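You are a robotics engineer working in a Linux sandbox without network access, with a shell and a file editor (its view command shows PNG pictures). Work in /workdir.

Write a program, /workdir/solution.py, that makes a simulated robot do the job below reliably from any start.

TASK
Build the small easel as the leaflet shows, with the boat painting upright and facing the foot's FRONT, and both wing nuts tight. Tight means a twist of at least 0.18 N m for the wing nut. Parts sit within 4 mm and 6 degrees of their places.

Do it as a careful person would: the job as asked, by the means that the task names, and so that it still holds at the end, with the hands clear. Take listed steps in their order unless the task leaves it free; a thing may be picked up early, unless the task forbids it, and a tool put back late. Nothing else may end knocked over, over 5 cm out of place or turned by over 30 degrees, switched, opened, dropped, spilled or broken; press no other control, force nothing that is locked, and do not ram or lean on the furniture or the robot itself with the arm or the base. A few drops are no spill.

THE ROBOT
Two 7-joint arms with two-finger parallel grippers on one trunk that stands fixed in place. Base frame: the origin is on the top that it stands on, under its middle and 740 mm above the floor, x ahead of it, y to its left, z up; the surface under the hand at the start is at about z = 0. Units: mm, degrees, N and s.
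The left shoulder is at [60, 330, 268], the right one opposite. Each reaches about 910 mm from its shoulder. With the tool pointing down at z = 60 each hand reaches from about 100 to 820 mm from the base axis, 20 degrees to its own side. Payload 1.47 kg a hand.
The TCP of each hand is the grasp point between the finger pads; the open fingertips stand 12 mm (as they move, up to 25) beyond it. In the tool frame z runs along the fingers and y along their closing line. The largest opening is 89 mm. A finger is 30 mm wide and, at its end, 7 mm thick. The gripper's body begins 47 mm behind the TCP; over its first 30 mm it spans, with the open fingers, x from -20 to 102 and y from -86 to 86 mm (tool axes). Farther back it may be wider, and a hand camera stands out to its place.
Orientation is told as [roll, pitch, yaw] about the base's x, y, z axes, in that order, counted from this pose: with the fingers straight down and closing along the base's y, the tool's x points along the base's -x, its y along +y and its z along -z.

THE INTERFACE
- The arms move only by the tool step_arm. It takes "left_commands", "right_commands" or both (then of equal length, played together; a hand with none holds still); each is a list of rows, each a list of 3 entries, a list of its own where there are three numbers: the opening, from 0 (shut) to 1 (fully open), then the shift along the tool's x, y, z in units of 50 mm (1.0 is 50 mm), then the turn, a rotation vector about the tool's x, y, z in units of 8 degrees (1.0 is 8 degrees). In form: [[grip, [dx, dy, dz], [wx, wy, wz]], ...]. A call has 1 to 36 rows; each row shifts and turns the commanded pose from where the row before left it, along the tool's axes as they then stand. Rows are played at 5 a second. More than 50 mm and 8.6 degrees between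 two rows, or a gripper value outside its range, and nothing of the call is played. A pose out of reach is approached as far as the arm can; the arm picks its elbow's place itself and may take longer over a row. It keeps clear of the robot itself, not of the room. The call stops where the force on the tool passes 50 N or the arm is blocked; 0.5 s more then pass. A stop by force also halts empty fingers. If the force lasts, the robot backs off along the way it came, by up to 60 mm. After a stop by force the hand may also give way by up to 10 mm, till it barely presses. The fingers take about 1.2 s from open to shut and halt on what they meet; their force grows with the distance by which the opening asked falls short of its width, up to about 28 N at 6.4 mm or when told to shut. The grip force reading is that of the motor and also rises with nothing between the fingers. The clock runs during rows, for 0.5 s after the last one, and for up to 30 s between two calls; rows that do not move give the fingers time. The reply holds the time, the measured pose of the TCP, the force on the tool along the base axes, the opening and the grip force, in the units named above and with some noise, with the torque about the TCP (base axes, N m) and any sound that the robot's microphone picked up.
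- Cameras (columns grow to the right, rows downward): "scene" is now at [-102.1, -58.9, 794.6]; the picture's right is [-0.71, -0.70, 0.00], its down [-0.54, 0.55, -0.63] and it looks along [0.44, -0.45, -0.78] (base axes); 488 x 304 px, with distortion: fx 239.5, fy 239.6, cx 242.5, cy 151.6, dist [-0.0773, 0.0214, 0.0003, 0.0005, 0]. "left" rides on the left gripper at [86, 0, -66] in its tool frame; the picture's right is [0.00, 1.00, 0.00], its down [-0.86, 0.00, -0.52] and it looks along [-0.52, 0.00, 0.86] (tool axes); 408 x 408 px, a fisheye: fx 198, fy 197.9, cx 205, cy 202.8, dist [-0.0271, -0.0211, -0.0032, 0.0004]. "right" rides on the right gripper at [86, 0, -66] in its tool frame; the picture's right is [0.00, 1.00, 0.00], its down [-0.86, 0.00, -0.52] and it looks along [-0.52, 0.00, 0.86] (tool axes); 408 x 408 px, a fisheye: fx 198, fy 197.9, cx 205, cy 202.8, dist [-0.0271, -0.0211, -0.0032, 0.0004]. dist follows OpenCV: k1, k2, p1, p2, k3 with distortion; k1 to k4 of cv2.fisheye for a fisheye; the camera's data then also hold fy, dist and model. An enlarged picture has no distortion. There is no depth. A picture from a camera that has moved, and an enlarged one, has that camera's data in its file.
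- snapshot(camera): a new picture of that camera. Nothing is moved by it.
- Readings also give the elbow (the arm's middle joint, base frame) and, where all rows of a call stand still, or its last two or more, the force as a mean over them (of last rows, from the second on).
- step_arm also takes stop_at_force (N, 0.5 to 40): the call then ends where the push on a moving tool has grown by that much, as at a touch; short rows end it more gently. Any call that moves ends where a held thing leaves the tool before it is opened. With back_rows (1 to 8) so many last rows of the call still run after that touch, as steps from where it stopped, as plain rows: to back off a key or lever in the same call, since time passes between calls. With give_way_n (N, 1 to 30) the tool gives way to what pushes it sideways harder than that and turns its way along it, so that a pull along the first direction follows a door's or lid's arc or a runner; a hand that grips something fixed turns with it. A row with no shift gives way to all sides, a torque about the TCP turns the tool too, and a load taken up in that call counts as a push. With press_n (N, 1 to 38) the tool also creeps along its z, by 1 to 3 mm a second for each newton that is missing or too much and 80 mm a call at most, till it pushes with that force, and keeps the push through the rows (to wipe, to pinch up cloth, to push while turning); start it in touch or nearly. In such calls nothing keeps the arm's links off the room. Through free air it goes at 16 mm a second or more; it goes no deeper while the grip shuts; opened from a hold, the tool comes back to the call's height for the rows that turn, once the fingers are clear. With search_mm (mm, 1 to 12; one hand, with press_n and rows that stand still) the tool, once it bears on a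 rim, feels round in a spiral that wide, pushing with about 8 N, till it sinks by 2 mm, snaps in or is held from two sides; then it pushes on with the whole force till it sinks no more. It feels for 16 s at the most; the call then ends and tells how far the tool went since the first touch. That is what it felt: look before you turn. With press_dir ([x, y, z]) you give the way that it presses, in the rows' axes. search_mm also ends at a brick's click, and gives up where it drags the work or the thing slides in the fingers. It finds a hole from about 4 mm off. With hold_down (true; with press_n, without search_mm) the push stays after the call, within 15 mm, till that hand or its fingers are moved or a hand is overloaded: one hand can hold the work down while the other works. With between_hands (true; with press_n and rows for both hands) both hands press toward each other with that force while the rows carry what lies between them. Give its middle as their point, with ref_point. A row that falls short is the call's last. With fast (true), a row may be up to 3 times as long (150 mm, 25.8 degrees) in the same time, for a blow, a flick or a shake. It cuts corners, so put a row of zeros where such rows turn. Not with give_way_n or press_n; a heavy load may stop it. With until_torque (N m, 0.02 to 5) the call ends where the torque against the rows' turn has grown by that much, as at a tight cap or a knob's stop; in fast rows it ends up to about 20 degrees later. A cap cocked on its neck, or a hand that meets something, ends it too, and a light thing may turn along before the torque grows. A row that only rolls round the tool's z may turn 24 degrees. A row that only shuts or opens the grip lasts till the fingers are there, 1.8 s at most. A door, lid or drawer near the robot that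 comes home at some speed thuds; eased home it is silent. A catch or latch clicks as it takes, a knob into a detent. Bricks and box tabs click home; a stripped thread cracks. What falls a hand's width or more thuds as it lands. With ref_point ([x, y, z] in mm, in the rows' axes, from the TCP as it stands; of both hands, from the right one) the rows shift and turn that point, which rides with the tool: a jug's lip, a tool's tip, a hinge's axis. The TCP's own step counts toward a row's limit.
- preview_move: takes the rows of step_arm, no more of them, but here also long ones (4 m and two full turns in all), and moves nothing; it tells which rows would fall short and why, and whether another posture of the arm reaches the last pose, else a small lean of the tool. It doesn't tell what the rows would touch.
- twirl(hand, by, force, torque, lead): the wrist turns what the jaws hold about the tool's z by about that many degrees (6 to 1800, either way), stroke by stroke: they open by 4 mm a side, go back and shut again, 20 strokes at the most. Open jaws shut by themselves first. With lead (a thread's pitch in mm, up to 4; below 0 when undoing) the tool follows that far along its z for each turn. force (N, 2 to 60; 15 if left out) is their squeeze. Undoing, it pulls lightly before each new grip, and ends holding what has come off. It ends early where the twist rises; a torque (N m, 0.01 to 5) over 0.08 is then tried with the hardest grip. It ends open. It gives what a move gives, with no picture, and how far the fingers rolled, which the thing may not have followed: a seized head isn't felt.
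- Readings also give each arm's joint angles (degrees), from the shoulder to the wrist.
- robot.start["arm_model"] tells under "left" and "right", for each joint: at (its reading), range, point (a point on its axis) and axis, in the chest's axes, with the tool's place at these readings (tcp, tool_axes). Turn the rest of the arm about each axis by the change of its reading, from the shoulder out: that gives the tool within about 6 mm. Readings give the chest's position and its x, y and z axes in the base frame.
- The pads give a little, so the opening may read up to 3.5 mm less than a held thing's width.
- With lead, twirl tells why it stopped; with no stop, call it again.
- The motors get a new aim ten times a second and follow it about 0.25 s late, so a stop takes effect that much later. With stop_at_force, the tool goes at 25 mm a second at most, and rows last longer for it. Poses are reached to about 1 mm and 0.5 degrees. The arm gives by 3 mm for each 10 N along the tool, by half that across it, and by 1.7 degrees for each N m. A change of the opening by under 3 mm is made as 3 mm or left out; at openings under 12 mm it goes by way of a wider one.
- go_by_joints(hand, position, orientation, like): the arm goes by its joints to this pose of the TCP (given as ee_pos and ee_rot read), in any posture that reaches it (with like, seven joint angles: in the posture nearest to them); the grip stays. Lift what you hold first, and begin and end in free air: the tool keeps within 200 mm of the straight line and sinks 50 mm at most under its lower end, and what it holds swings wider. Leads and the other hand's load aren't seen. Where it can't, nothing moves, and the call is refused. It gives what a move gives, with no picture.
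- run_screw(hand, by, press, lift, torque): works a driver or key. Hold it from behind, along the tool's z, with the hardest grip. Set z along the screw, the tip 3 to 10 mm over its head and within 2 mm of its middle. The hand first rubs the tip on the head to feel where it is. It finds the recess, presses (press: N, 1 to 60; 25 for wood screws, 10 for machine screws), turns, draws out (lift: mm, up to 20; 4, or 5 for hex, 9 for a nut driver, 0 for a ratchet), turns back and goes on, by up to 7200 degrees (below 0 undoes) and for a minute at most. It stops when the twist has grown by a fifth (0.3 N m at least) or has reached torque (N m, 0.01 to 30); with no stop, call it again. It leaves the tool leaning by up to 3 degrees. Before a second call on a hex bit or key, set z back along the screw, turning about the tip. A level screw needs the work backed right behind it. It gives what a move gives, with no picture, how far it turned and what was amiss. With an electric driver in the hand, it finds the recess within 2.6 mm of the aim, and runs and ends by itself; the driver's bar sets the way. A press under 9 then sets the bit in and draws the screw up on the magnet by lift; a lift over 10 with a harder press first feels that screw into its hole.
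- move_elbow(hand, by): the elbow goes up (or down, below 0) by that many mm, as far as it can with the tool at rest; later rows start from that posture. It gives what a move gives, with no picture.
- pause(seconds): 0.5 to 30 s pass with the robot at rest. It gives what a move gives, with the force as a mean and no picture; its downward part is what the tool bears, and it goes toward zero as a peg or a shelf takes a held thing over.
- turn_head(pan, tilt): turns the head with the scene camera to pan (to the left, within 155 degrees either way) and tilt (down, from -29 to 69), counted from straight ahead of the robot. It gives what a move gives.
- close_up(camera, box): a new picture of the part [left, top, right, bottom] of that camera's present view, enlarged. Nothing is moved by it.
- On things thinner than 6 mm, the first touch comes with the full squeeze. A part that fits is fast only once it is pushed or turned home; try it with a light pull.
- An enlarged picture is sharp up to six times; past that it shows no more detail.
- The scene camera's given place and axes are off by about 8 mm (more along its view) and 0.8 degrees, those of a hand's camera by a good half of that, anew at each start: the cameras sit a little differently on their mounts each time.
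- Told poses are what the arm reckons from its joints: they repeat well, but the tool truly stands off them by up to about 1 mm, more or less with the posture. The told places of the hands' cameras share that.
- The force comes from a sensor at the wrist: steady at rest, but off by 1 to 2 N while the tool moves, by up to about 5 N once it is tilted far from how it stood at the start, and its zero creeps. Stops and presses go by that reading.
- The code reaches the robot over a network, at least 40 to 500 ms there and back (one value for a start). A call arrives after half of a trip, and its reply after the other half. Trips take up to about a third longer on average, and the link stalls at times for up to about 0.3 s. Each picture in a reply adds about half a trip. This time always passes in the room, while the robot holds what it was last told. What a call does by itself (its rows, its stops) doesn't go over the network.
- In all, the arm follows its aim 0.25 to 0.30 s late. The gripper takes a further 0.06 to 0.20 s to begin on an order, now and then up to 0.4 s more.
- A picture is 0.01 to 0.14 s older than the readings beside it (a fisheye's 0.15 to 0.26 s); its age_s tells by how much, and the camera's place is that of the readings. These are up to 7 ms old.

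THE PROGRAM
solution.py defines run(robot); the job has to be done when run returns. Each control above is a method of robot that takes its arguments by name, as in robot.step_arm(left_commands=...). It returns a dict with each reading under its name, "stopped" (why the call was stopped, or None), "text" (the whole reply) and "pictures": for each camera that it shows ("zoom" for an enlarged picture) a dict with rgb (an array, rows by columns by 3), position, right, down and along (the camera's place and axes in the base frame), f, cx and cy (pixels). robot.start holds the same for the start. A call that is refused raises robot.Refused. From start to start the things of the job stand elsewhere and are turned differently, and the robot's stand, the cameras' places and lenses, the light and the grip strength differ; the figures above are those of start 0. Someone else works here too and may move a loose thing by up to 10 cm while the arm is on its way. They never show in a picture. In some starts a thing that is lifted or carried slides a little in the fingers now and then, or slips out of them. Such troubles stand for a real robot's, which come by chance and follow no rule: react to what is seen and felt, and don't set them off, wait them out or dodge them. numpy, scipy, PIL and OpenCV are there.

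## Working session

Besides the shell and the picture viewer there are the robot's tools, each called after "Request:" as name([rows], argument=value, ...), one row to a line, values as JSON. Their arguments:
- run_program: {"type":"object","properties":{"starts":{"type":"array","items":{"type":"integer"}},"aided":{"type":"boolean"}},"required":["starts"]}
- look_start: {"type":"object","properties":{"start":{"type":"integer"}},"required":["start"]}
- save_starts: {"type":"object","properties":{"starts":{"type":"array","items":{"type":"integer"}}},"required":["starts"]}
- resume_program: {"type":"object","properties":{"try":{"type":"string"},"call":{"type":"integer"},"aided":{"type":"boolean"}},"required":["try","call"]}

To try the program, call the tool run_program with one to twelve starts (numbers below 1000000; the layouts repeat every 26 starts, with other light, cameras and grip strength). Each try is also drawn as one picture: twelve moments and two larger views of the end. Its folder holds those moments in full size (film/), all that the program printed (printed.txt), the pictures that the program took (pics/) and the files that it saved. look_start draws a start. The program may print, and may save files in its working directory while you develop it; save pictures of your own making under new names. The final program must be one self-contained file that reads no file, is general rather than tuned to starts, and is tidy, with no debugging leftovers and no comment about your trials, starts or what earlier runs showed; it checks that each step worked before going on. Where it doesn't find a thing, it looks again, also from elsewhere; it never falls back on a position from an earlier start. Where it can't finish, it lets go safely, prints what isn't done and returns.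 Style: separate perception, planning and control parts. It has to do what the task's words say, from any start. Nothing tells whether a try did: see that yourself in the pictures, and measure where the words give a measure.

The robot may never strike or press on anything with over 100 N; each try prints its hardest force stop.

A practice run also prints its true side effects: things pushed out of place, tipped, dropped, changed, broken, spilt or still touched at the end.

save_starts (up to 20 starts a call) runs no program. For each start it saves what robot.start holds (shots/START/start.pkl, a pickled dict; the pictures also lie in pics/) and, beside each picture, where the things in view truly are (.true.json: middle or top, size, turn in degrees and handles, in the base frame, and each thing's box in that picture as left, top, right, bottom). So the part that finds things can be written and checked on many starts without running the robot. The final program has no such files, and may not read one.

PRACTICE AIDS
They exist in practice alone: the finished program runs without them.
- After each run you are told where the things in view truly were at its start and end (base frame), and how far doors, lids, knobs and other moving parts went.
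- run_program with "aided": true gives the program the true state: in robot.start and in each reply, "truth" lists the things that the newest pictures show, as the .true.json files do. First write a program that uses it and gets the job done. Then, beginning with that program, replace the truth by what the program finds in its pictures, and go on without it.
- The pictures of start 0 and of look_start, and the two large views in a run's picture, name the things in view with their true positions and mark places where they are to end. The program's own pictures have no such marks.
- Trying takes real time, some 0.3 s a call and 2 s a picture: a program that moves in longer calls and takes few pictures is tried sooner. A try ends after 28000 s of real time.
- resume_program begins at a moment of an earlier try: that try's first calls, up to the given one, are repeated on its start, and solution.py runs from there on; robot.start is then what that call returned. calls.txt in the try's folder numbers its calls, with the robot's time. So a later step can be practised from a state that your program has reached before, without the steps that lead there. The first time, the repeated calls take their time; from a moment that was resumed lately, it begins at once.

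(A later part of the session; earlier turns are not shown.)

```bash
cd /workdir/dev; cat src/i_worker.py src/i_worker2.py
```

```text
# ======================================================================================
# Control, part 2: getting about, looking, taking and putting down
# ======================================================================================

# How far a thing may have moved in the fingers, and how much better a picture must bear that out to be believed.
SLIDES = [([0.6, 0.5, 0.6, 0.3, 0.4, 0.3], 0), ([0.7, 0.6, 5, 0.4, 4, 0.3], 0.04), ([6, 0.7, 6, 0.5, 6, 0.5], 0.1)]
SWINGS = [([0.5, 0.5, 0.3, 0.3, 2.5, 0.3], 0)]


class Worker:
    """The working arm, with what it knows of the things on the table."""

    def __init__(self, robot):
        self.arm, self.idle = Arm(robot, 'right'), Arm(robot, 'left')
        self.scene = Scene()
        self.planner = Planner(self.arm.chain, trunk_boxes(self.arm.chain, self.idle.chain), self.scene)
        self.held = self.hold = None
        self.way_out, self.way_back = [], None
        self.parked = False

    @property
    def bulk(self):
        hand = hand_boxes(round(self.arm.opening))
        return hand + self.held.kind.shape.boxes.at(inverse(self.hold.tool)) if self.held else hand

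    # ---- getting about

    def travel(self, posture):
        arm = self.arm
        way = self.planner.way(arm.posture, posture, self.bulk, self.planner.obstacles([self.held]), bool(self.held))
        if way is None:
            raise Setback('there is no free way for the arm')
        departure, postures, arrival = way
        self.glide(departure)
        for posture in postures:
            arm.swing(posture)
            self.check_hold()
        self.glide(arrival)

    def glide(self, goal, **options):
        distance, angle = apart(self.arm.aim, goal)
        stopped = self.arm.glide(goal, **options) if distance > 1.5 or angle > 1 else None
        self.check_hold()
        if stopped:
            raise Setback(f'the hand was stopped: {stopped}')

    def visit(self, target, distance, slants, **choice):
        """Go where the camera sees the target; tells whether there is such a place."""
        postures = self.planner.stations(target, distance, slants, self.bulk, **choice)
        if not len(postures):
            return False
        effort = self.planner.strain(postures) + np.abs(postures - self.arm.posture).max(1) / 40
        self.travel(postures[effort.argmin()])
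        return True

    # ---- looking

    def pictures(self, *spots, wide=True):
        """A wide picture, and a close-up of each set of points."""
        views = [self.arm.snapshot()] if wide else []
        views += [self.arm.close_up(points) for points in spots]
        for view in views if self.held else ():
            view.blockers.append((self.held.kind.shape, self.arm.tool @ inverse(self.hold.tool)))
        return views

    def sight(self, thing, around, wide=True):
        """Measure a thing from where the hand is; tells whether it is about where it was thought to be."""
        points = apply(thing.pose, thing.kind.shape.edges[:, :3])
        away = np.linalg.norm(points - around, axis=1)
        views = self.pictures(points[away < max(100, away.min() + 40)], wide=wide)
        fit = locate(thing, views, self.scene, 2 + 1.5 * thing.doubt)
        note('sight', thing, fit, views)  # DEV
        if fit.support < 0.5:
            return False
        self.scene.move(thing, fit.pose)
        thing.doubt = min(thing.doubt, 1.0)
        return True

    def measure_hold(self, ways=SLIDES):
        """Measure how the held thing sits between the fingers, and whether it has slid in one of these ways."""
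        shape = self.held.kind.shape
        self.arm.rest()
        tool = self.arm.tool
        points = apply(inverse(self.hold.tool), shape.edges[:, :3])
        view = self.arm.close_up(apply(tool, points[points[:, 0] > min(10, points[:, 0].max() - 30)]), margin=20)
        guess, pivot = tool @ inverse(self.hold.tool), tool @ shift(z=fingertip_depth(self.hold.width) - 6)
        pivot = pivot @ turn(Y, np.degrees(np.arctan2(-tool[2, 0], -tool[2, 2])))
        fits = [fit_shape(shape, guess, [view], spread, pivot) for spread, _ in ways]
        print('   ', [(round(float(f.support), 2), round(float(f.merit), 3), pose_twist(inverse(pivot) @ f.pose @ inverse(guess) @ pivot)[::2].round(1).tolist()) for f in fits])  # DEV
        fit = fits[np.argmax([fit.merit - margin for fit, (_, margin) in zip(fits, ways)])]
        self.held.pose = guess  # DEV
        note('hold' if fit is fits[0] else 'SLID', self.held, fit, [view], pivot)  # DEV
        if fit.support < 0.45:
            raise Setback(f'the {self.held.kind.name} does not sit in the fingers as it should')
        self.held.pose, self.hold = fit.pose, replace(self.hold, tool=inverse(fit.pose) @ tool)

    # ---- taking and putting down

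    @property
    def holding(self):
        return self.held is not None and -min(6, self.hold.width / 2) < self.arm.opening - self.hold.width < 2.5

    def check_hold(self):
        if self.held:
            self.held.pose = self.arm.tool @ inverse(self.hold.tool)
            if not self.holding:
                raise Setback(f'the {self.held.kind.name} is not between the fingers')

    def reach_round(self, transfer):
        """Take a last look at the thing, and lower the open fingers round it."""
        arm, thing, grasp = self.arm, transfer.thing, transfer.grasp
        planned = thing.pose @ grasp.tool
        self.travel(transfer.hover)
        arm.jaws(transfer.opening + 10)
        if not self.sight(thing, planned[:3, 3]):
            raise Setback(f'the {thing.kind.name} is not where it was')
        tool = thing.kind.level(thing.pose) @ grasp.tool
        if max(apart(tool, planned)) > 10:
            raise Setback(f'the {thing.kind.name} has moved')
        arm.jaws(transfer.opening)
        arm.hold_at(raised(tool, 30))
        if arm.glide(tool, stop_at_force=6):
            note('touch', arm.tool[2, 3] - tool[2, 3], arm.force)  # DEV
            if arm.tool[2, 3] > tool[2, 3] + 2.5:
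                self.planner.shunned += [(tool @ twin, 3) for twin in HALF_TURN]
                raise Setback(f'the fingers met something over the {thing.kind.name}')
        if not self.sight(thing, tool[:3, 3], wide=False) or apart(thing.pose @ grasp.tool, tool)[0] > 12:
            raise Setback(f'the {thing.kind.name} has moved between the fingers')

    def close_on(self, thing, grasp):
        arm = self.arm
        arm.jaws(0)
        arm.rest()
        grip = inverse(thing.pose) @ arm.tool
        centred = grip @ shift(y=(inverse(grip) @ grasp.tool)[1, 3])
        self.held, self.hold = thing, replace(grasp, tool=pose(centred[:3, 3], grasp.tool[:3, :3]))
        note('closed', arm.opening, arm.force, pose_twist(inverse(grasp.tool) @ grip))  # DEV
        self.check_hold()

    def take(self, transfer):
        thing = transfer.thing
        self.reach_round(transfer)
        headroom = self.planner.headroom(thing)
        if headroom == LIFT and (thing.kind is PAINTING or thing.kind.lowest(thing.pose) < 2):
            self.way_back = transfer.hover, thing.pose
        self.close_on(thing, transfer.grasp)
        self.glide(raised(self.arm.aim, headroom), step=12)
        drop_test(self, transfer)  # DEV

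    def withdraw(self):
        clear = self.planner.escape(self.arm.aim, self.bulk, self.planner.obstacles([self.held]), self.arm.posture)
        self.glide(self.arm.aim @ shift(z=-40) if clear is None else clear, stop_at_force=4)

    def release(self, spare=8):
        """Open the fingers if they are shut, and draw the hand back."""
        if not self.arm.grip:
            self.arm.jaws(self.arm.opening + spare)
        self.held = self.hold = None
        self.way_out, self.way_back = [], None
        self.withdraw()

    def put_down(self, target):
        arm, thing = self.arm, self.held
        tool = letting_go(thing.kind, self.hold, target)
        arm.hold_at(raised(tool, 30))
        arm.glide(raised(tool, -4), step=4, stop_at_force=4)
        arm.rest()
        self.check_hold()
        note('put', pose_twist(inverse(target) @ thing.pose), arm.force)  # DEV
        if arm.tool[2, 3] > tool[2, 3] + 6:
            raise Setback(f'something lies where the {thing.kind.name} was to go')
        thing.pose, thing.doubt = target, 1.0
        self.release()
        thing.doubt = 4.0
        if not self.sight(thing, self.arm.tool[:3, 3]):
            raise Setback(f'the {thing.kind.name} does not lie as it was meant to')

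    def pull(self, transfer):
        arm, thing, grasp = self.arm, transfer.thing, transfer.grasp
        self.reach_round(transfer)
        if grasp.closes:
            arm.jaws(0)
        arm.glide(transfer.target @ grasp.tool, step=6, stop_at_force=20)
        arm.rest()
        note('pulled', arm.force, arm.opening)  # DEV
        slack = pose(unit(grasp.tool[:3, 2] * [1, 1, 0]) * (0 if grasp.closes else 5))
        self.scene.move(thing, thing.kind.level(arm.aim @ inverse(grasp.tool) @ slack))
        arm.jaws(transfer.opening)
        self.glide(raised(thing.pose @ slack @ inverse(thing.pose) @ arm.aim, HOVER))
        thing.doubt = 8.0
        if not self.sight(thing, arm.tool[:3, 3]):
            raise Setback(f'the {thing.kind.name} did not come along')

    def roll_over(self, target):
        """Give the held part to the left hand in this pose, which rolls it the right way up, and take it back."""
        arm, left, thing = self.arm, self.idle, self.held
        end = min(thing.kind.ends, key=lambda end: apart(target @ end.tool, CLUTCHES[0])[0])
        arm.hold_at(target @ self.hold.tool)
        self.parked = False
        left.swing(left.chain.postures(target @ end.tool @ shift(z=-80))[0][0, 0])
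        left.jaws(end.width + 22)
        if left.glide(target @ end.tool, stop_at_force=6):
            raise Setback(f'the left hand met the {thing.kind.name}')
        left.jaws(0)
        if abs(left.opening - end.width) > 4:
            raise Setback(f'the left hand has no hold of the {thing.kind.name}')
        arm.jaws(arm.opening + 22)
        self.held = self.hold = self.way_back = None
        self.glide(raised(arm.aim, 80), stop_at_force=6)
        clutch = max(CLUTCHES, key=lambda clutch: (clutch @ inverse(end.tool))[2, :3] @ thing.kind.rests[0][2, :3])
        left.swing(left.chain.postures(clutch)[0][0, 0])
        thing.pose = clutch @ inverse(end.tool)
        grasp = self.planner.taking_back(thing, arm.aim)
        if grasp is None:
            raise Setback(f'the {thing.kind.name} cannot be taken back from the left hand')
        arm.jaws(grasp.width + 22)
        self.glide(raised(thing.pose @ grasp.tool, HOVER))
        self.glide(thing.pose @ grasp.tool, stop_at_force=6)
        self.close_on(thing, grasp)
        self.park()
        self.lay_down()

    def park(self):
        """Bring the left arm out of the way; what it alone holds is first lowered to the table."""
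        left = self.idle
        if not left.grip and left.opening > 8 and not self.holding:
            left.glide(raised(left.aim, -left.aim[2, 3]), stop_at_force=4)
        left.jaws(WIDEST)
        if left.glide(left.tool @ shift(z=-70), stop_at_force=15):
            raise Setback('the left hand met something as it drew back')
        left.swing(PARKED)
        self.parked = True

    def move(self, transfer):
        """Bring a thing to another place on the table."""
        note('move', transfer.thing.kind.name, transfer.entry is None, transfer.cost, transfer.hover.round())  # DEV
        if transfer.entry is None:
            self.pull(transfer)
            return
        self.take(transfer)
        self.travel(transfer.entry)
        self.measure_hold()
        if transfer.thing.kind.lowest(transfer.target) > HOVER:
            self.roll_over(transfer.target)
        else:
            self.put_down(transfer.target)

    def lay_down(self):
        """Lay the held thing back where it was taken, or else on a free spot."""
        way, self.way_back = self.way_back or self.planner.laying_down(self.held, self.hold), None
        if way:
            self.travel(way[0])
            self.put_down(way[1])

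    def free_hands(self):
        """Park the left arm. Lay down what the right hand still holds, or else just open it and draw it back."""
        self.arm.rest()
        self.arm.aim = self.arm.tool
        if not self.parked:
            self.park()
        way_out, self.way_out = self.way_out, []
        for tool in way_out if self.holding else ():
            self.glide(tool, stop_at_force=15)
        if self.holding:
            with contextlib.suppress(Setback):
                self.lay_down()
        if self.holding:
            self.arm.glide(raised(self.arm.aim, -self.arm.aim[2, 3]), stop_at_force=4)
        if self.held:
            self.scene.remove(self.held)
        self.release()


# ======================================================================================
# Control, part 3: looking round for the things
# ======================================================================================

class Scout(Worker):
    """Finds out where everything is, at the start and again after a setback."""

    TALLEST, TALLEST_LOOSE = 275, 135
    AREA = box(-30, 1050, -1150, 450, 0, 0)
    ROUNDS = [(450, 500, -12, (-30, 0, 35, 65)), (210, 480, 10, (80, 35, -10)), (620, 450, 0, (-42, -17, 8, 33, 58))]
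    SEARCHES = [((LEAFLET,), 0.2), (WOODEN, 0.35), ((HOLDER,), 0.12), ((PAINTING,), 0), ((NUT,), 0.2), ((CUP,), 0.2)]

    def __init__(self, robot):
        super().__init__(robot)
        self.calibrated = False
        self.asides = itertools.cycle((0, 9, -6))
        self.overviews = []
        self.portraits = {}
        self.columns = self.planner.trunk[:3]

    def survey(self):
        """Look over the table from above, round by round, till nothing is missing; each time from elsewhere."""
        if not self.overviews and self.arm.glide(raised(self.arm.tool, 40), stop_at_force=15):
            raise Setback('the hand met something on its way up')
        self.planner.expect_unknown(0 if self.calibrated else self.TALLEST)
        self.overviews = []
        self.arm.jaws(WIDEST)
        aside = next(self.asides)
        for number, (reach, distance, slant, bearings) in enumerate(self.ROUNDS):
            for way in np.add(bearings, aside):
                target = (self.arm.chain.shoulder + apply(turn(Z, way), reach * X)) * [1, 1, 0]
                if self.visit(target, distance, [slant], bearings=way + np.array([180, 160, 200])):
                    self.overviews += self.pictures()
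            if not number:
                self.forget_what_moved()
                self.planner.expect_unknown(self.TALLEST_LOOSE if self.calibrated else self.TALLEST)
            for kinds, least in self.SEARCHES:
                self.search(kinds, least, list(self.scene) if self.calibrated else [])
            if not self.scene.missing():
                break
        if {LEAFLET, FOOT, HOLDER, PAINTING} - set(self.scene.steps_left()[:1]) & set(self.scene.missing()):
            lacking = ', '.join(kind.name for kind in self.scene.missing())
            if not self.scene.of_kind(PAINTING):
                self.scene[:] = [thing for thing in self.scene if thing.kind is not HOLDER]
            raise Setback(f'not in sight: {lacking}')
        self.planner.expect_unknown(0)
        if not self.calibrated:
            self.calibrate()
        self.refine()
        self.planner.extend_ground()

    def portray(self, things):
        """A wide and a close picture from high above the first of the things."""
        if not self.visit(things[0].middle * [1, 1, 0], 460, (-20, 0, 15, -35)):
            return []
        views = self.pictures(np.vstack([thing.corners for thing in things]))
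        self.overviews.append(views[0])
        return views

    def look_round(self, corners, distance, sides, wide=True):
        """Slanting pictures of the room between the corners, from each of the sides that the arm can get to."""
        middle, views = (corners.min(0) + corners.max(0)) / 2, []
        for side in sides:
            if self.visit(middle, distance, (50, 35), bearings=side + np.array([0, -20, 20])):
                views += self.pictures(corners, wide=wide)
        return views

    def forget_what_moved(self):
        for thing in [thing for thing in self.scene if thing.kind is not LEAFLET and thing.place is None]:
            fit = locate(thing, self.overviews, self.scene, 2.5)
            if fit.support < thing.kind.least_support or apart(fit.pose, thing.pose)[0] > 4:
                print('doubtful', thing.kind.name, round(fit.support, 2))  # DEV
                fit = locate(thing, self.portray([thing]), self.scene, 5)
                if fit.support > thing.kind.least_support:
                    self.scene.move(thing, fit.pose)
                elif thing.kind is not FOOT or not any(other.place is not None for other in self.scene):
                    self.scene.remove(thing)

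    def candidates(self, kinds, least, known):
        if kinds == [PAINTING]:
            return [Guess(PAINTING, 0, *apply(holder.pose, along * X)[:2], bearing(holder.pose[:3, 0]), 1.0, IN_HOLDER)
                    for holder in self.scene.of_kind(HOLDER) for along in (0, -20, 20)]
        screens = [(thing.kind.shape, thing.pose) for thing in self.scene
                   if thing not in known and (thing.middle[2] > 40 or thing.kind is FOOT)]
        table = TableMap(self.overviews, self.AREA, screens + [(Shape.of(self.columns), np.eye(4))], known)
        if not self.calibrated:
            guesses = [guess for kind in kinds for guess in table.guesses(kind, least)]
            return sorted(guesses, key=lambda guess: -guess.score)
        guesses = [guess for kind in kinds for guess in table.guesses(kind, least / 2, lifts=(0, 26))]
        for guess in guesses:
            guess.score *= min(1, 1 - self.planner.beyond(guess.thing().middle) / 250)
        return sorted((guess for guess in guesses if guess.score > least / 2), key=lambda guess: -guess.score)

    def search(self, kinds, least, known):
        """Look closely at the likeliest spots for what is missing of the kinds; it may lie on the known things."""
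        kinds = [kind for kind in kinds if kind in self.scene.missing()]
        guesses = self.candidates(kinds, least, known) if kinds else []
        misses = 0
        while misses < 4:
            beneath = known + self.scene.of_kind(HOLDER) * (kinds == [PAINTING])
            taken = self.columns.at(np.eye(4), 20) + self.planner.things(beneath)[1:]
            first = next((guess for guess in guesses
                          if guess.kind in self.scene.missing() and not guess.overlaps(taken)), None)
            if first is None:
                return
            near = [guess for guess in guesses if guess.kind in self.scene.missing() and guess.overlaps(first.boxes)
                    and not guess.overlaps(taken)]
            rivals = [guess for guess in near if guess.score > 0.6 * first.score][:10]
            views = self.portray([guess.thing() for guess in rivals])
            thing = self.identify(rivals, views)
            if thing:
                self.scene.append(thing)
                self.portraits[thing] = views
            else:
                guesses = [guess for guess in guesses if guess not in near]
                misses += 1

    def identify(self, rivals, views):
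        if rivals[0].kind is LEAFLET:
            found = leaflet_near(rivals[0].thing(), self.overviews)
            return None if found is None else Thing(LEAFLET, found, ROUGH)
        if self.calibrated and rivals[0].kind not in (HOLDER, PAINTING):
            guessed = rivals[0].thing()
            ways = [way for way in rivals[0].yaw + np.array([70, 290, 190, 110, 250, 10])
                    if self.planner.beyond(guessed.middle - apply(turn(Z, way), 250 * X)) < 80]
            sides = self.look_round(np.vstack([guessed.corners - 20, guessed.corners + 20]), 330, ways[:3], wide=False)
            keep('fallen', views + sides, [(KINDS.index(g.kind), g.rest, g.x, g.y, g.yaw, g.score, g.height) for g in rivals])  # DEV
            thing = recognise_fallen(rivals, views[1:] + sides, self.scene)
            note('fallen', rivals[0].kind.name, rivals[0].score, len(sides), thing and (thing.middle.round(), thing.pose[2, :3].round(2)))  # DEV
        else:
            thing = recognise(rivals, views, self.scene)
        if thing and thing.kind is PAINTING:
            for side in (0, -1, 1):
                ways = bearing(side * thing.pose[:3, 1]) + np.array([0, -30, 30, -55, 55])
                if side and self.visit(thing.middle, 430, (35, 25), bearings=ways):
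                    self.overviews += self.pictures()
                in_front = picture_faces_front(thing.pose, self.overviews, self.scene)
                if in_front is not None:
                    return replace(thing, pose=thing.pose @ turn(Z, 0 if in_front else 180))
            return None
        return thing

    def calibrate(self):
        """Find how the camera sits on its mount, by looking at the foot from all round."""
        foot = self.scene.foot
        groups = []
        for slant, distance, count in ((31, 230, 4), (0, 230, 1), (52, 260, 2)):
            for sector in np.arange(count) * 360 / count:
                if self.visit(foot.middle, distance, [slant], bearings=sector + np.linspace(0, 200 / count, 5)):
                    groups.append(self.pictures(foot.corners, wide=False))
        found = calibrate(FOOT.shape, foot.pose, groups)
        if found is None:
            raise Setback('the camera could not be checked against the foot')
        self.arm.mount, foot.pose = found
        foot.doubt = 0.5
        self.calibrated = True

    def refine(self):
        """Measure the newly found things again in their pictures, now with the camera's true place."""
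        for view in self.overviews + sum(self.portraits.values(), []):
            view.mount = self.arm.mount
        for thing in [thing for thing in self.scene if thing.doubt >= ROUGH]:
            if thing.kind is LEAFLET:
                found = leaflet_near(thing, self.overviews)
                if found is not None:
                    thing.pose, thing.doubt = found, 5.0
            else:
                rise = IN_HOLDER * (thing.kind is PAINTING) - thing.kind.lowest(thing.pose)
                thing.pose, thing.doubt = raised(thing.kind.level(thing.pose), rise), 1.5
                thing.pose = measure(thing, self.portraits[thing], self.scene, 7).pose
```

```bash
cd /workdir/dev; cat src/j_job.py
```

```text
# ======================================================================================
# The job: the leaflet's steps
# ======================================================================================

PATIENCE = 10    # setbacks in a row, with no step gained, after which the job is given up
LAST_ROLL = 85
TIGHT = 0.3
ASIDE = {RAIL: (60, 40, 25), UPRIGHT: (40, 25), LEDGE: (85, 60, 40), PAINTING: (40, 25), CLAMP: (85, 60, 40),
         HEAD_RAIL: (75, 55, 35), NUT: (40, 25), CUP: (40, 25, 15)}
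SOCKET_SHAPES = {UPRIGHT: make_upright().shape.drop_edges(lambda x, y, z: z < 160)}


class Builder(Scout):
    """Puts the easel together, part by part."""

    def __init__(self, robot):
        super().__init__(robot)
        self.tight = []

    def sockets(self, kind, place):
        """The built things that a part goes onto, each with the point of it that the part meets first."""
        if kind in (RAIL, UPRIGHT):
            points = along_x((-SPAN, SPAN), 55, 28) if kind is RAIL else [place[:3, 3] + 22 * Z]
            return [(self.scene.foot, np.array(points))]
        if kind in (PAINTING, CUP):
            ledge, = self.scene.built(LEDGE)
            points = along_x((-SPAN, SPAN), -3, 12) if kind is PAINTING else [(place[0, 3], -3, 12)]
            return [(ledge, np.array(points))]
        return [(upright, np.array([(0, 0, 222)])) for upright in self.scene.built(UPRIGHT)
                if kind is not NUT or upright.place[0, 3] == place[0, 3]]

    def aim(self, place, target):
        """Look at the sockets from both sides, the part in hand, and tell the pose that the part is to take."""
        arm, kind = self.arm, self.held.kind
        sockets = self.sockets(kind, place)
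        turned = pose(axes=(inverse(self.scene.foot.pose) @ target)[:3, :3])
        entry = kind.waiting(target) @ self.hold.tool
        obstacles = self.planner.obstacles([self.held])
        spots = [apply(host.pose, point) + box_corners(box(-20, 20, -20, 20, -20, 14))
                 for host, points in sockets for point in points]
        views = []
        for side in (1, -1):
            for offset, rise in itertools.product(ASIDE[kind], (10, -8)):
                aside = raised(entry, rise) @ shift(y=side * offset)
                if self.planner.is_open(line(arm.tool, aside), arm.posture, self.bulk, obstacles):
                    self.glide(aside)
                    views += self.pictures(*spots, wide=False)
                    break
        self.glide(entry)
        views = views or self.pictures(*spots, wide=False)
        seen = []
        for host, points in sockets:
            pivot = pose(apply(host.pose, points).mean(0))
            shape = SOCKET_SHAPES.get(host.kind, host.kind.shape)
            others = self.scene.around(host, self.held)
            fit = fit_shape(shape, host.pose, views, [2.5, 2.5, 1, 0.3, 0.3, 0.8], pivot, others)
            note('socket', host, fit, views, pivot, shape)  # DEV
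            if fit.support < 0.4:
                raise Setback(f'the {host.kind.name} is not where it was')
            seen += list(apply(fit.pose, points))
            self.scene.move(host, host.kind.level(fit.pose))
        meant = np.vstack([apply(np.eye(4) if host.place is None else host.place, points) for host, points in sockets])
        if len(seen) == 2:
            yaw = bearing(seen[1] - seen[0]) - bearing(meant[1] - meant[0])
        else:
            yaw = bearing((sockets[0][0] if kind is not NUT else self.scene.foot).pose[:3, 0])
        frame = pose(np.mean(seen, 0)) @ turn(Z, yaw) @ pose(-meant.mean(0))
        return frame @ place @ turned

    def prepare(self):
        """Move whatever lies awkwardly for the steps to come."""
        for _ in range(8):
            transfer = self.planner.preparation()
            if transfer is None:
                break
            with self.wary_of(transfer):
                self.move(transfer)

    @contextlib.contextmanager
    def wary_of(self, transfer):
        """If the transfer fails, make the planner a little shy of its grasp."""
        ends = [T @ transfer.grasp.tool for T in (transfer.thing.pose, transfer.target)]
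        try:
            yield
        except Setback:
            self.planner.shunned += [(tool, 0.45) for tool in ends]
            raise

    def build_in(self, kind):
        if not self.scene.loose(kind):
            raise Setback(f'no loose {kind.name} is in sight')
        transfer = self.planner.next_fitting(kind)
        if transfer is None or transfer.cost > Planner.AWKWARD:
            self.prepare()
            transfer = self.planner.next_fitting(kind)
        if transfer is None:
            raise Setback(f'the arm has no way to fit the {kind.name}')
        thing, place = transfer.thing, nearest_place(self.scene, kind, transfer.target)
        note('plan', kind.name, transfer.grasp.cost, transfer.cost, transfer.opening, transfer.hover.round(), transfer.entry.round())  # DEV
        with self.wary_of(transfer):
            self.take(transfer)
            self.travel(transfer.entry)
            target = self.aim(place, transfer.target)
            self.measure_hold()
            idle_torque = self.arm.torque[2]
            target = self.lower(target)
        if kind is NUT:
            centre = apply(self.arm.aim, inverse(self.hold.tool)[:3, 3] * [1, 0, 1])
            target = pose((*centre[:2], target[2, 3])) @ turn(Z, bearing(thing.pose[:3, 0]))
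        thing.pose, thing.place, thing.doubt = target, place, 0.5
        self.held = None
        if kind is NUT:
            self.fasten(thing, idle_torque)
        self.release(42 if kind is NUT else 8)
        self.confirm(thing)

    def sink(self, T, beyond):
        """Lower the held part to so far beyond this pose, or till it touches; tells how far above the pose it is."""
        tool = T @ self.hold.tool
        self.arm.glide(raised(tool, -beyond), step=5, stop_at_force=6)
        self.arm.rest()
        self.check_hold()
        return self.arm.tool[2, 3] - tool[2, 3]

    def tip_in(self, seat):
        """Start the back rail in its close slots edge first, if there is room to tip it.

        Tells where its seat is then, and how far above that the rail hangs.
        """
        arm, foot = self.arm, self.scene.foot
        obstacles = self.planner.obstacles([self.held, foot])
        sides = [side for side in (1, -1)
                 if self.planner.is_open(tipping(seat, side) @ self.hold.tool, arm.posture, self.bulk, obstacles)]
        for side, along in itertools.product(sides[:1], (0, 0.6, -0.6, 1.2, -1.2, 1.8, -1.8)):
            over, dipped, *righting = tipping(seat @ shift(x=along), side)
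            arm.hold_at(over @ self.hold.tool)
            short = self.sink(dipped, 0)
            note('dip', side, along, short)  # DEV
            if short < 1.5:
                arm.follow(np.array(righting) @ self.hold.tool, stop_at_force=8)
                pushed = pose((*righting[-1][:2, 3], seat[2, 3]), seat[:3, :3])
                self.scene.move(foot, pushed @ inverse(seat) @ foot.pose)
                return pushed, righting[-1][2, 3] - seat[2, 3]
            self.glide(over @ self.hold.tool)
            self.measure_hold()
        return seat, RAIL.travel + 4

    def lower(self, target):
        """Lower the held part onto its seat and tell its pose; where it lands on a rim, feel round in a spiral."""
        arm, kind = self.arm, self.held.kind
        across = unit(arm.tool[:3, 1] * [1, 1, 0])
        self.way_out = [raised(target, kind.travel + 22) @ self.hold.tool, kind.waiting(target) @ self.hold.tool]
        self.glide(self.way_out[0])
        target, height = self.tip_in(target) if kind is RAIL else (target, kind.travel + 4)
        for k in range(12):
            ahead, aside = np.sqrt(k) * np.array([np.cos(2.4 * k), np.sin(2.4 * k)]) * kind.play
            tried = pose(ahead * np.cross(across, Z) + aside * across) @ target @ turn(Z, 0.3 * ((k + 1) % 3 - 1))
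            arm.hold_at(raised(tried, height) @ self.hold.tool)
            left = self.sink(tried, 4)
            note('down', pose_twist(inverse(target) @ self.held.pose), arm.force, arm.torque)  # DEV
            if left < min(4, kind.travel / 2):
                self.glide(raised(arm.aim, arm.tool[2, 3] - arm.aim[2, 3]))
                self.measure_hold()
                return target
            self.glide(raised(arm.aim, 4))
            if kind is UPRIGHT and abs(left - kind.travel) < 5:
                # The touch tells how far down the tenon reaches, so that the picture can tell how it has swung.
                self.hold, left = replace(self.hold, tool=raised(self.hold.tool, left - kind.travel)), kind.travel
                self.measure_hold(SWINGS)
            else:
                self.measure_hold()
            height = left + 4
        raise Setback(f'the {kind.name} does not go down into its place')

    def fasten(self, nut, idle_torque):
        """Run the gripped nut down its stud, half a turn at a time, and tighten it."""
        for _ in range(24):
            if self.arm.roll > LAST_ROLL - 10:
                self.grip_anew(nut)
            if self.turn_on(nut) and self.tighten(nut, idle_torque):
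                self.tight.append(nut)
                return
        raise Setback('a wing nut does not come tight')

    def screw(self, nut, angle):
        """Reckon where a nut is after it was turned clockwise by the angle."""
        lowest = (self.scene.foot.pose @ nut.place)[2, 3] - THREAD
        nut.pose = raised(nut.pose @ turn(Z, -angle), max(-PITCH * angle / 360, lowest - nut.pose[2, 3]))

    def turn_on(self, nut):
        """Turn the gripped nut as far as the wrist goes; tells whether it came to bear before that."""
        arm = self.arm
        axis, roll = pose(nut.pose[:3, 3]), arm.roll
        angles = np.linspace(0, LAST_ROLL - roll, int((LAST_ROLL - roll) / 8) + 2)[1:]
        tools = [axis @ turn(Z, -angle) @ inverse(axis) @ arm.aim for angle in angles]
        stopped = arm.follow(tools, press_n=3, until_torque=0.07)
        self.screw(nut, arm.roll - roll)
        note('stroke', arm.tool[2, 3] - (nut.pose @ NUT.grasps[0].tool)[2, 3], arm.force, arm.torque, arm.roll, bool(stopped))  # DEV
        return bool(stopped)

    def grip_anew(self, nut):
        """Let go of the nut, turn back by half a turn and grip its wings again; higher up if the hub is caught."""
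        arm = self.arm
        arm.jaws(46)
        upright = pose(nut.pose[:3, 3] + (NUT.grasps[0].tool[2, 3] + 0.8) * Z, TOOL_DOWN)
        tool = upright @ turn(Z, bearing(-X) - bearing(arm.aim[:3, 0]))
        arm.aim = raised(arm.aim, arm.tool[2, 3] - arm.aim[2, 3])
        if arm.follow([tool @ turn(Z, -angle) for angle in range(0, 181, 20)]):
            raise Setback('the fingers met something beside the wing nut')
        for _ in range(3):
            arm.jaws(0)
            if abs(arm.opening - NUT.grasps[0].width) < 2.5:
                return
            note('hub', arm.opening)  # DEV
            arm.jaws(46)
            nut.pose = raised(nut.pose, 2)
            self.glide(raised(arm.aim, 2))
        raise Setback('the wings of the nut are not between the fingers')

    def tighten(self, nut, idle_torque):
        """Turn the nut on in small steps, pressing down so that the easel stays put; tells whether it came tight."""
        arm = self.arm
        arm.aim, roll, twist = arm.tool, arm.roll, 0
        arm.play([arm.row()] * 6, press_n=10)
        while twist < TIGHT and arm.roll < roll + 60 and not arm.follow([arm.aim @ turn(Z, 2.5)]):
            arm.rest()
            twist = arm.torque[2] - idle_torque
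            note('tighten', arm.force, arm.torque, arm.roll, arm.opening)  # DEV
        self.screw(nut, arm.roll - roll)
        arm.aim = raised(arm.aim, arm.tool[2, 3] - arm.aim[2, 3] - 0.3 * arm.force[2])
        self.glide(raised(arm.aim, 3))
        return twist >= TIGHT

    def refasten(self, nut):
        """Take hold again of a nut that was left slack on its stud, and fasten it."""
        transfer = self.planner.regripping(nut)
        if transfer is None:
            raise Setback('the arm has no way to a slack wing nut')
        self.reach_round(transfer)
        idle_torque = self.arm.torque[2]
        self.arm.jaws(0)
        nut.pose, nut.doubt = pose((*self.arm.aim[:2, 3], nut.pose[2, 3])) @ turn(Z, bearing(self.arm.aim[:3, 0])), 0.5
        self.fasten(nut, idle_torque)
        self.release(42)

    def confirm(self, part):
        """See that a part which was just let go has stayed in its place; if in doubt, look from all round."""
        placed = part.pose
        seen = self.sight(part, self.arm.tool[:3, 3])
        distance, part.pose = apart(placed, part.pose)[0], placed
        note('confirm', seen, distance)  # DEV
        if not seen or distance > 3:
            self.inspect_easel()

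    def inspect_easel(self):
        """Look at the easel from all round, and count as built just those parts that are seen in their places."""
        scene, foot = self.scene, self.scene.foot
        due = [Thing(kind, foot.pose @ place, 0.5, place) for kind in scene.steps_left()[:1] if kind in scene.missing()
               for place in scene.free_places(kind)]
        built = scene.with_riders(foot)
        self.arm.jaws(WIDEST)
        sides = bearing(foot.pose[:3, 1]) + np.array([45, 135, 225, 315])
        views = self.look_round(np.vstack([part.corners for part in built + due]), 380, sides)
        keep('inspect', views)  # DEV
        fit = measure(foot, views, scene, 4)
        if fit.support < 0.5:
            raise Setback('the easel is not where it was')
        scene.move(foot, FOOT.level(fit.pose))
        astray = []
        for part in [part for part in built if part is not foot] + due:
            seen = seen_in_place(part, views, scene, 0.65 if part in due else 0.35)
            if seen is not None:
                part.pose = foot.pose @ part.place if part.kind is UPRIGHT else seen
                scene += [part] * (part in due)
            elif part in built:
                scene.remove(part)
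                astray.append(part.kind.name)
        self.tight = [nut for nut in self.tight if nut.pose[2, 3] < (foot.pose @ nut.place)[2, 3] - THREAD / 2]
        if astray:
            raise Setback('out of place: ' + ', '.join(astray))

    def slack_nuts(self):
        return [nut for nut in self.scene.built(NUT) if nut not in self.tight]

    def work(self):
        """Do what is left of the job, from whatever state a setback has left."""
        self.free_hands()
        self.survey()
        if len(self.scene.with_riders(self.scene.foot)) > 1 or self.scene.missing():
            self.inspect_easel()
        for nut in self.slack_nuts():
            self.refasten(nut)
        self.prepare()
        for kind in self.scene.steps_left():
            self.build_in(kind)
        self.inspect_easel()
        if self.undone():
            raise Setback('the last look shows work left to do')

    def undone(self):
        return ([f'the {kind.name} is not fitted' for kind in self.scene.steps_left()]
                + ['a wing nut is not tight' for _ in self.slack_nuts()])


def run(robot):
    robot = Spy(robot)  # DEV
    builder = Builder(robot)
    _B[0] = builder  # DEV
    patience, fewest = PATIENCE, len(LEAFLET_STEPS)
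    while patience:
        try:
            builder.work()
            break
        except Exception as trouble:    # whatever it was, the next attempt starts from free hands and a fresh look
            out('CRASH', __import__('traceback').format_exc()) if not isinstance(trouble, Setback) else None  # DEV
            print(f'Setback: {trouble}.')
            note('SETBACK', trouble, builder.arm.readings['stopped'], builder.arm.tool[:3, 3], builder.arm.opening)  # DEV
        left = len(builder.undone())
        patience, fewest = (PATIENCE, left) if left < fewest else (patience - 1, fewest)
    else:
        with contextlib.suppress(Setback, robot.Refused):
            builder.free_hands()
    undone = builder.undone()
    print('Not done: ' + '; '.join(undone) + '.' if undone else 'The easel is built, and both wing nuts are tight.')
```

```bash
cd /workdir/dev; cat src/g_planning.py | head -330
```

```text
# ======================================================================================
# Planning, part 2: free ways, grasps and places to look from
# ======================================================================================

TABLE = Boxes.of([box(-2000, 2000, -2000, 2000, -100, 0)])
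# The room behind the leaflet, in its frame. The table ends there, and furniture may stand close by.
BACKSTAGE = Boxes.of([box(-800, 800, 220, 1200, 0, 1200)])
PARKED = np.array([-25.0, -30, 0, 105, 0, 105, -25])
HOVER = 55
SWIVELS = (0, 35, -35, 65, -65)
LIFT = 45
# The poses in which the left hand holds a long part by its end, to roll it over.
CLUTCHES = [pose((335, 55, 190), np.c_[Z, -X, -Y]) @ turn(Z, roll) for roll in range(0, 360, 90)]


def raised(T, height):
    return shift(z=height) @ T


def line(A, B, step=8.0):
    """Poses along the straight way between two poses."""
    distance, angle = apart(A, B)
    return np.array([between(A, B, share) for share in np.linspace(0, 1, int(max(distance / step, angle / 4)) + 2)])


def trunk_boxes(working, idle):
    """What the working arm must not meet of the robot: its own pedestal, the head's mast and the parked arm."""
    pedestals = [box(x - 22, x + 22, y - 22, y + 22, 0, z + 20) for x, y, z in (working.shoulder, idle.shoulder)]
    parked = idle.links(PARKED) + hand_boxes(WIDEST).at(idle.forward(PARKED)[0])
    return Boxes.of(pedestals + [box(-10, 10, -10, 10, 0, 900)], radius=42) + parked.at(np.eye(4), 22)


def nearest_place(scene, kind, T):
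    return min(scene.free_places(kind), key=lambda place: apart(scene.foot.pose @ place, T)[0])


def letting_go(kind, grasp, target):
    """The tool's pose for leaving a thing in the target pose.

    A wing nut that was taken from the side is left tipped on its rim, from where it falls upright.
    One that is rolled onto its side is let go a few mm up, where the fingers just clear the table.
    """
    tool = target @ grasp.tool
    if kind is not NUT:
        return tool
    if target[2, 2] < 0.5:
        return raised(tool, np.clip(1 - apply(tool, hand_shape(grasp.width).corners)[:, 2].min(), 0, 5))
    rim = pose(target[:3, 3] + 8.5 * tool[:3, 2])
    return tool if tool[2, 2] < -0.4 else rim @ turn(np.cross(Z, tool[:3, 2]), 32) @ inverse(rim) @ tool


def tipping(seat, side):
    """The back rail's poses as it hangs tipped over its slots, dips an edge in, squares the foot and is righted."""
    edge = shift(y=8 * side, z=12)
    steps = np.vstack([(15, -2.2, 34), np.linspace((15, -2.2, 10), (15, 1.8, 10), 5),
                       np.linspace((12.5, 1.9, 10), (0, 2.4, 10), 6)])
    return np.array([seat @ shift(y=side * aside, z=height) @ edge @ turn(X, -side * tilt) @ inverse(edge)
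                     for tilt, aside, height in steps])


@dataclass
class Transfer:
    """How to bring a thing to a target pose: the grasp, the jaws' opening round it, and the postures over both ends.

    Without an `entry` posture the thing is not lifted but pulled over the table.
    """

    thing: Thing
    target: np.ndarray
    grasp: Grasp
    opening: float
    hover: np.ndarray
    entry: np.ndarray
    cost: float


@dataclass
class Outlook:
    """A part's turn in a rehearsal: a planner for the scene as it would be then, the part's double, and the cost."""

    planner: 'Planner'
    double: Thing
    cost: float

    def cost_from(self, T, moved=None):
        """The cost of building the part in if it, or another thing of the scene, lay in this pose."""
        scene = self.planner.scene
        moved = moved or self.double
        before = [thing.pose for thing in scene]
        scene.move(moved, T)
        transfer = self.planner.fitting(self.double)
        for thing, earlier in zip(scene, before):
            thing.pose = earlier
        return transfer.cost if transfer else np.inf


class Planner:
    """Plans for one arm among the things on the table."""

    SLACK = 14
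    ROOM = 16
    FINGER_ROOM = 18
    AWKWARD = 8

    def __init__(self, chain, trunk, scene):
        self.chain, self.trunk, self.scene = chain, trunk, scene
        self.fog = Boxes.of([])
        self.known = {}
        self.shunned = []
        self.ground = np.vstack([ring(60, 0, *chain.shoulder[:2] * [1, side]) for side in (1, -1)])[:, :2]

    def among(self, scene):
        """A planner for the same arm at the same table, with other things on it."""
        planner = Planner(self.chain, self.trunk, scene)
        planner.ground = self.ground
        return planner

    def extend_ground(self):
        """The table is sure to reach from the robot's pedestals to wherever a thing has been seen on it."""
        points = np.vstack([self.ground] + [thing.corners[:, :2] for thing in self.scene])
        self.ground = points[ConvexHull(points).vertices]

    def beyond(self, points):
        """How far the points lie outside the sure part of the table."""
        borders = ConvexHull(self.ground).equations
        return (points[..., :2] @ borders[:, :2].T + borders[:, 2]).max(-1)

    def expect_unknown(self, height):
        """Keep off everything up to this height, all round the arm's pedestal, for what may stand there unseen."""
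        sides = [shift(*self.chain.shoulder[:2]) @ turn(Z, angle) for angle in range(0, 360, 90)]
        self.fog = Boxes.of([box(180, 2000, -2000, 2000, 0, height)] if height else []).at(sides)

    def things(self, without=()):
        """The boxes of the table, which comes first, and of the things."""
        wanted = [thing for thing in self.scene if thing not in without]
        return sum((thing.kind.shape.boxes.at(thing.pose, thing.doubt) for thing in wanted), TABLE)

    def obstacles(self, without=()):
        return self.things(without) + self.fog

    def tool_room(self, tools, bulk, obstacles):
        """The room that is left round `bulk`, boxes that ride with the tool, at each of the poses."""
        backstage = BACKSTAGE.at([leaflet.pose for leaflet in self.scene.of_kind(LEAFLET)])
        return bulk.at(tools).gaps(obstacles + self.trunk + backstage).reshape(-1, len(bulk.radii)).min(1)

    def arm_room(self, postures, obstacles):
        """The room round the arm's links in each of the postures."""
        count = len(np.atleast_2d(postures))
        return self.chain.links(postures).gaps(obstacles + self.trunk[1:]).reshape(-1, count).min(0)

    def strain(self, postures):
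        """A cost that grows toward the joints' limits, the stretched arm and the folded wrist."""
        q = np.atleast_2d(postures)
        excess = [45 - self.chain.slack(q), 0.5 * (q[:, 3] - 150), 45 - q[:, 3], q[:, 5] - 105, -35 - q[:, 5],
                  0.5 * (np.abs(q[:, 4]) - 75), 0.6 * (22 - np.abs(q[:, 5])), 0.3 * np.abs(q[:, 2])]
        return (np.maximum(excess, 0) / 8).sum(0)

    def allowed(self, postures):
        q = np.atleast_2d(postures)
        return (self.chain.slack(q) > self.SLACK) & (q[:, 3] > 30) & (q[:, 3] < 177) & (q[:, 1] > -80) & (q[:, 5] < 132)

    def can_follow(self, tools, posture, obstacles):
        """The postures in which the arm follows the poses from about this one, or None if it can't."""
        q, reached = self.chain.solve(tools, np.tile(posture, (len(tools), 1)))
        steady = np.abs(np.diff(q, axis=0)).max(initial=0) < 25
        possible = reached.all() and steady and self.allowed(q).all()
        return q if possible and self.arm_room(q, obstacles).min() > 0 else None

    def is_open(self, tools, posture, bulk, obstacles):
        """Whether the arm can follow the poses from about this posture, with a little room round the tool."""
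        roomy = self.tool_room(tools, bulk, obstacles).min() > 3
        return roomy and self.can_follow(tools, posture, obstacles) is not None

    def posture_for(self, tools, obstacles):
        """The easiest posture at the first pose from which the arm can follow all of them, and its strain."""
        best = None, np.inf
        for swivel in SWIVELS:
            options, reached = self.chain.postures(tools[0], swivel)
            ways = [self.can_follow(tools, posture, obstacles) for posture in options[reached]]
            best = min([best] + [(q[0], self.strain(q).max()) for q in ways if q is not None], key=lambda way: way[1])
            if best[1] < self.AWKWARD or not (swivel or reached.any()):
                break
        return best

    def escape(self, tool, bulk, obstacles, posture=None):
        """The end of a short straight way out into free room, or None."""
        here = self.tool_room(tool, bulk, obstacles)[0]
        if here >= self.ROOM:
            return tool
        inward = unit((self.chain.shoulder - tool[:3, 3]) * [1, 1, 0])
        sideways = [unit(Z * rise + side) for rise in (0.7, 0.1) for side in ring(1, 0, count=12)]
        for direction in [Z, -tool[:3, 2], unit(Z + inward)] + sideways:
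            tools = np.array([pose(direction * length) @ tool for length in range(0, 260, 5)])
            room = self.tool_room(tools, bulk, obstacles)
            free = np.argmax(room >= self.ROOM)
            if free and room[:free].min() > min(here - 0.5, 1.5):
                if posture is None:
                    return tools[free]
                first = 0 if self.allowed(posture)[0] else free
                if self.can_follow(tools[first:free + 1], posture, TABLE) is not None:
                    return tools[free]
        return None

    def _waypoints(self, posture):
        """Postures with the tool higher up, nearer to the shoulder or farther off, and to either side."""
        tool = self.chain.forward(posture)[0][0]
        reach = (tool[:3, 3] - self.chain.shoulder) * [1, 1, 0]
        steps = [*itertools.product((50, 110, 180, 260, 340), (0, 0.15, 0.35, -0.4), [0]),
                 *itertools.product((0, 120, 240), (0.03, 0.2), (-110, 110))]
        tools = np.array([pose(Z * rise - share * reach + aside * np.cross(Z, unit(reach))) @ tool
                          for rise, share, aside in steps])
        q, ok = self.chain.solve(tools, np.tile(posture, (len(tools), 1)))
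        return q[ok & self.allowed(q)]

    def route(self, start, goal, bulk, obstacles, laden):
        """Postures by way of which the arm gets from one posture to another, or None. A load is kept over the table."""
        nodes = np.vstack([start, goal, *map(self._waypoints, (start, goal, (start + goal) / 2))])
        tools = self.chain.forward(nodes)[0]
        places = tools[:, :3, 3]
        lengths = np.linalg.norm(nodes[:, None] - nodes, axis=2)
        lengths += 0.3 * np.linalg.norm(places[:, None] - places, axis=2) + 15
        if laden:
            halfway = self.chain.forward((nodes[:, None] + nodes).reshape(-1, 7) / 2)[0]
            halfway = halfway[:, :3, 3].reshape(len(nodes), -1, 3)
            outside = np.maximum(self.beyond(halfway), np.add.outer(*[self.beyond(places) / 2] * 2))
            lengths *= 1 + np.maximum(outside + 40, 0) / 40
        ends_room = self.tool_room(tools[:2], bulk, obstacles)

        def wanted(points):
            away = np.linalg.norm(points[:, None] - places[:2], axis=2)
            return np.minimum(np.minimum(ends_room - 1, 6) + 0.15 * away, self.ROOM).min(1)

        def free(a, b):
            count = int(np.abs(nodes[a] - nodes[b]) @ [12, 12, 6, 8, 4, 5, 2.5] / 22) + 3
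            q = np.linspace(nodes[a], nodes[b], count)
            passed = self.chain.forward(q)[0]
            return ((self.tool_room(passed, bulk, obstacles) >= wanted(passed[:, :3, 3])).all()
                    and self.arm_room(q, obstacles).min() > min(0, self.arm_room(start, obstacles)[0] - 1))

        cramped = self.tool_room(tools, bulk, obstacles) < wanted(places)
        lengths[cramped] = lengths[:, cramped] = np.inf
        checked = set()
        for _ in range(600):
            total, before = dijkstra(lengths, indices=0, return_predecessors=True)
            if not np.isfinite(total[1]):
                break
            path = [1]
            while path[0]:
                path.insert(0, before[path[0]])
            for a, b in sorted(zip(path, path[1:]), key=min):
                if (a, b) not in checked and not free(a, b):
                    lengths[a, b] = lengths[b, a] = np.inf
                    lengths[[a, b]] += 3
                    break
                checked.add((a, b))
            else:
                return nodes[path[1:]]
        return None

    def way(self, start, goal, bulk, obstacles, laden=False):
        """A whole way between two postures: a pose to leave by, postures to pass, and the last pose; or None."""
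        ends = []
        for posture in (start, goal):
            tool = self.chain.forward(posture)[0][0]
            clear = self.escape(tool, bulk, obstacles, posture)
            clear = tool if clear is None else clear
            ends.append((tool, clear, self.chain.solve(clear, posture)[0][0]))
        postures = self.route(ends[0][2], ends[1][2], bulk, obstacles, laden)
        return None if postures is None else (ends[0][1], postures, ends[1][0])

    def _once(self, method, tool, obstacles, *more):
        """The method's result for this tool pose among these obstacles, worked out only once."""
        surroundings = hash(obstacles.frames.tobytes() + obstacles.radii.tobytes())
        key = method.__name__, (tool.round(2) + 0).tobytes(), surroundings
            self.known[key] = method(tool, obstacles, *more)

    def picking(self, tool, obstacles, width):
        """The jaws' opening, the posture over the thing and a cost for taking hold in this pose; or None."""
        if tool[2, 2] > -0.4:
            return None
        if self.tool_room(tool, hand_boxes(width), obstacles)[0] < 0.5:
            return None
        way = line(raised(tool, HOVER), tool)
        for narrowness, spare in enumerate((22, 14, 9, 6)):
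            opening = min(width + spare, WIDEST)
            if self.tool_room(way, hand_boxes(opening), obstacles[1:]).min() > min(spare / 4, 3):
                posture, strain = self.posture_for(way, obstacles)
                return None if posture is None else (opening, posture, strain + narrowness + 12 * abs(tool[2, 1]))
        return None

    def placing(self, tool, obstacles, width, kind, target):
        """The posture over the target and a cost for letting go in this pose; None if it won't do."""
        opened = hand_boxes(min(width + 8, WIDEST))
        if self.tool_room(tool, opened, obstacles)[0] < 0.3:
            return None
        for_good = min(apart(self.scene.foot.pose @ place, target)[0] for place in kind.places) < 5
        if not for_good:
            way = line(raised(tool, HOVER), tool)
        else:
            above = raised(tool, kind.travel)
            way = np.vstack([line(kind.waiting(target) @ inverse(target) @ tool, above), line(above, tool)])
        room = self.tool_room(way, hand_boxes(width), obstacles[1:]).min()
        posture, strain = self.posture_for(way, obstacles) if room > 0.3 else (None, 0)
        bulk = hand_boxes(width) + kind.shape.boxes.at(inverse(tool) @ target)
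        if (posture is None or self.escape(tool, opened, obstacles + kind.shape.boxes.at(target)) is None
                or self.escape(way[0], bulk, obstacles, posture) is None):
            return None
        if kind is NUT and for_good:
            strain += abs(self.chain.roll(posture) + 90) / 15
        return posture, strain + max(0, 4 - room) / 4

    def wariness(self, tool):
        """A cost for tool poses that have led to trouble before."""
        return sum(cost for T, cost in self.shunned if max(apart(tool, T)) < 6)

    def headroom(self, thing):
        """How far the thing can be lifted straight up."""
        rises = np.arange(0, LIFT + 10, 5)
        room = thing.kind.shape.boxes.at([raised(thing.pose, rise) for rise in rises]).gaps(self.things([thing])[1:])
        room = room.reshape(len(rises), -1).min(1)
        blocked = room < min(room[0], 0) - 1
        return rises[blocked.argmax()] - 10 if blocked.any() else LIFT

    def picks(self, thing, grasps, obstacles):
        """The grasps by which the thing can be taken, the better ones first, each with what `picking` tells."""
        for grasp in sorted(grasps, key=lambda grasp: grasp.cost):
```

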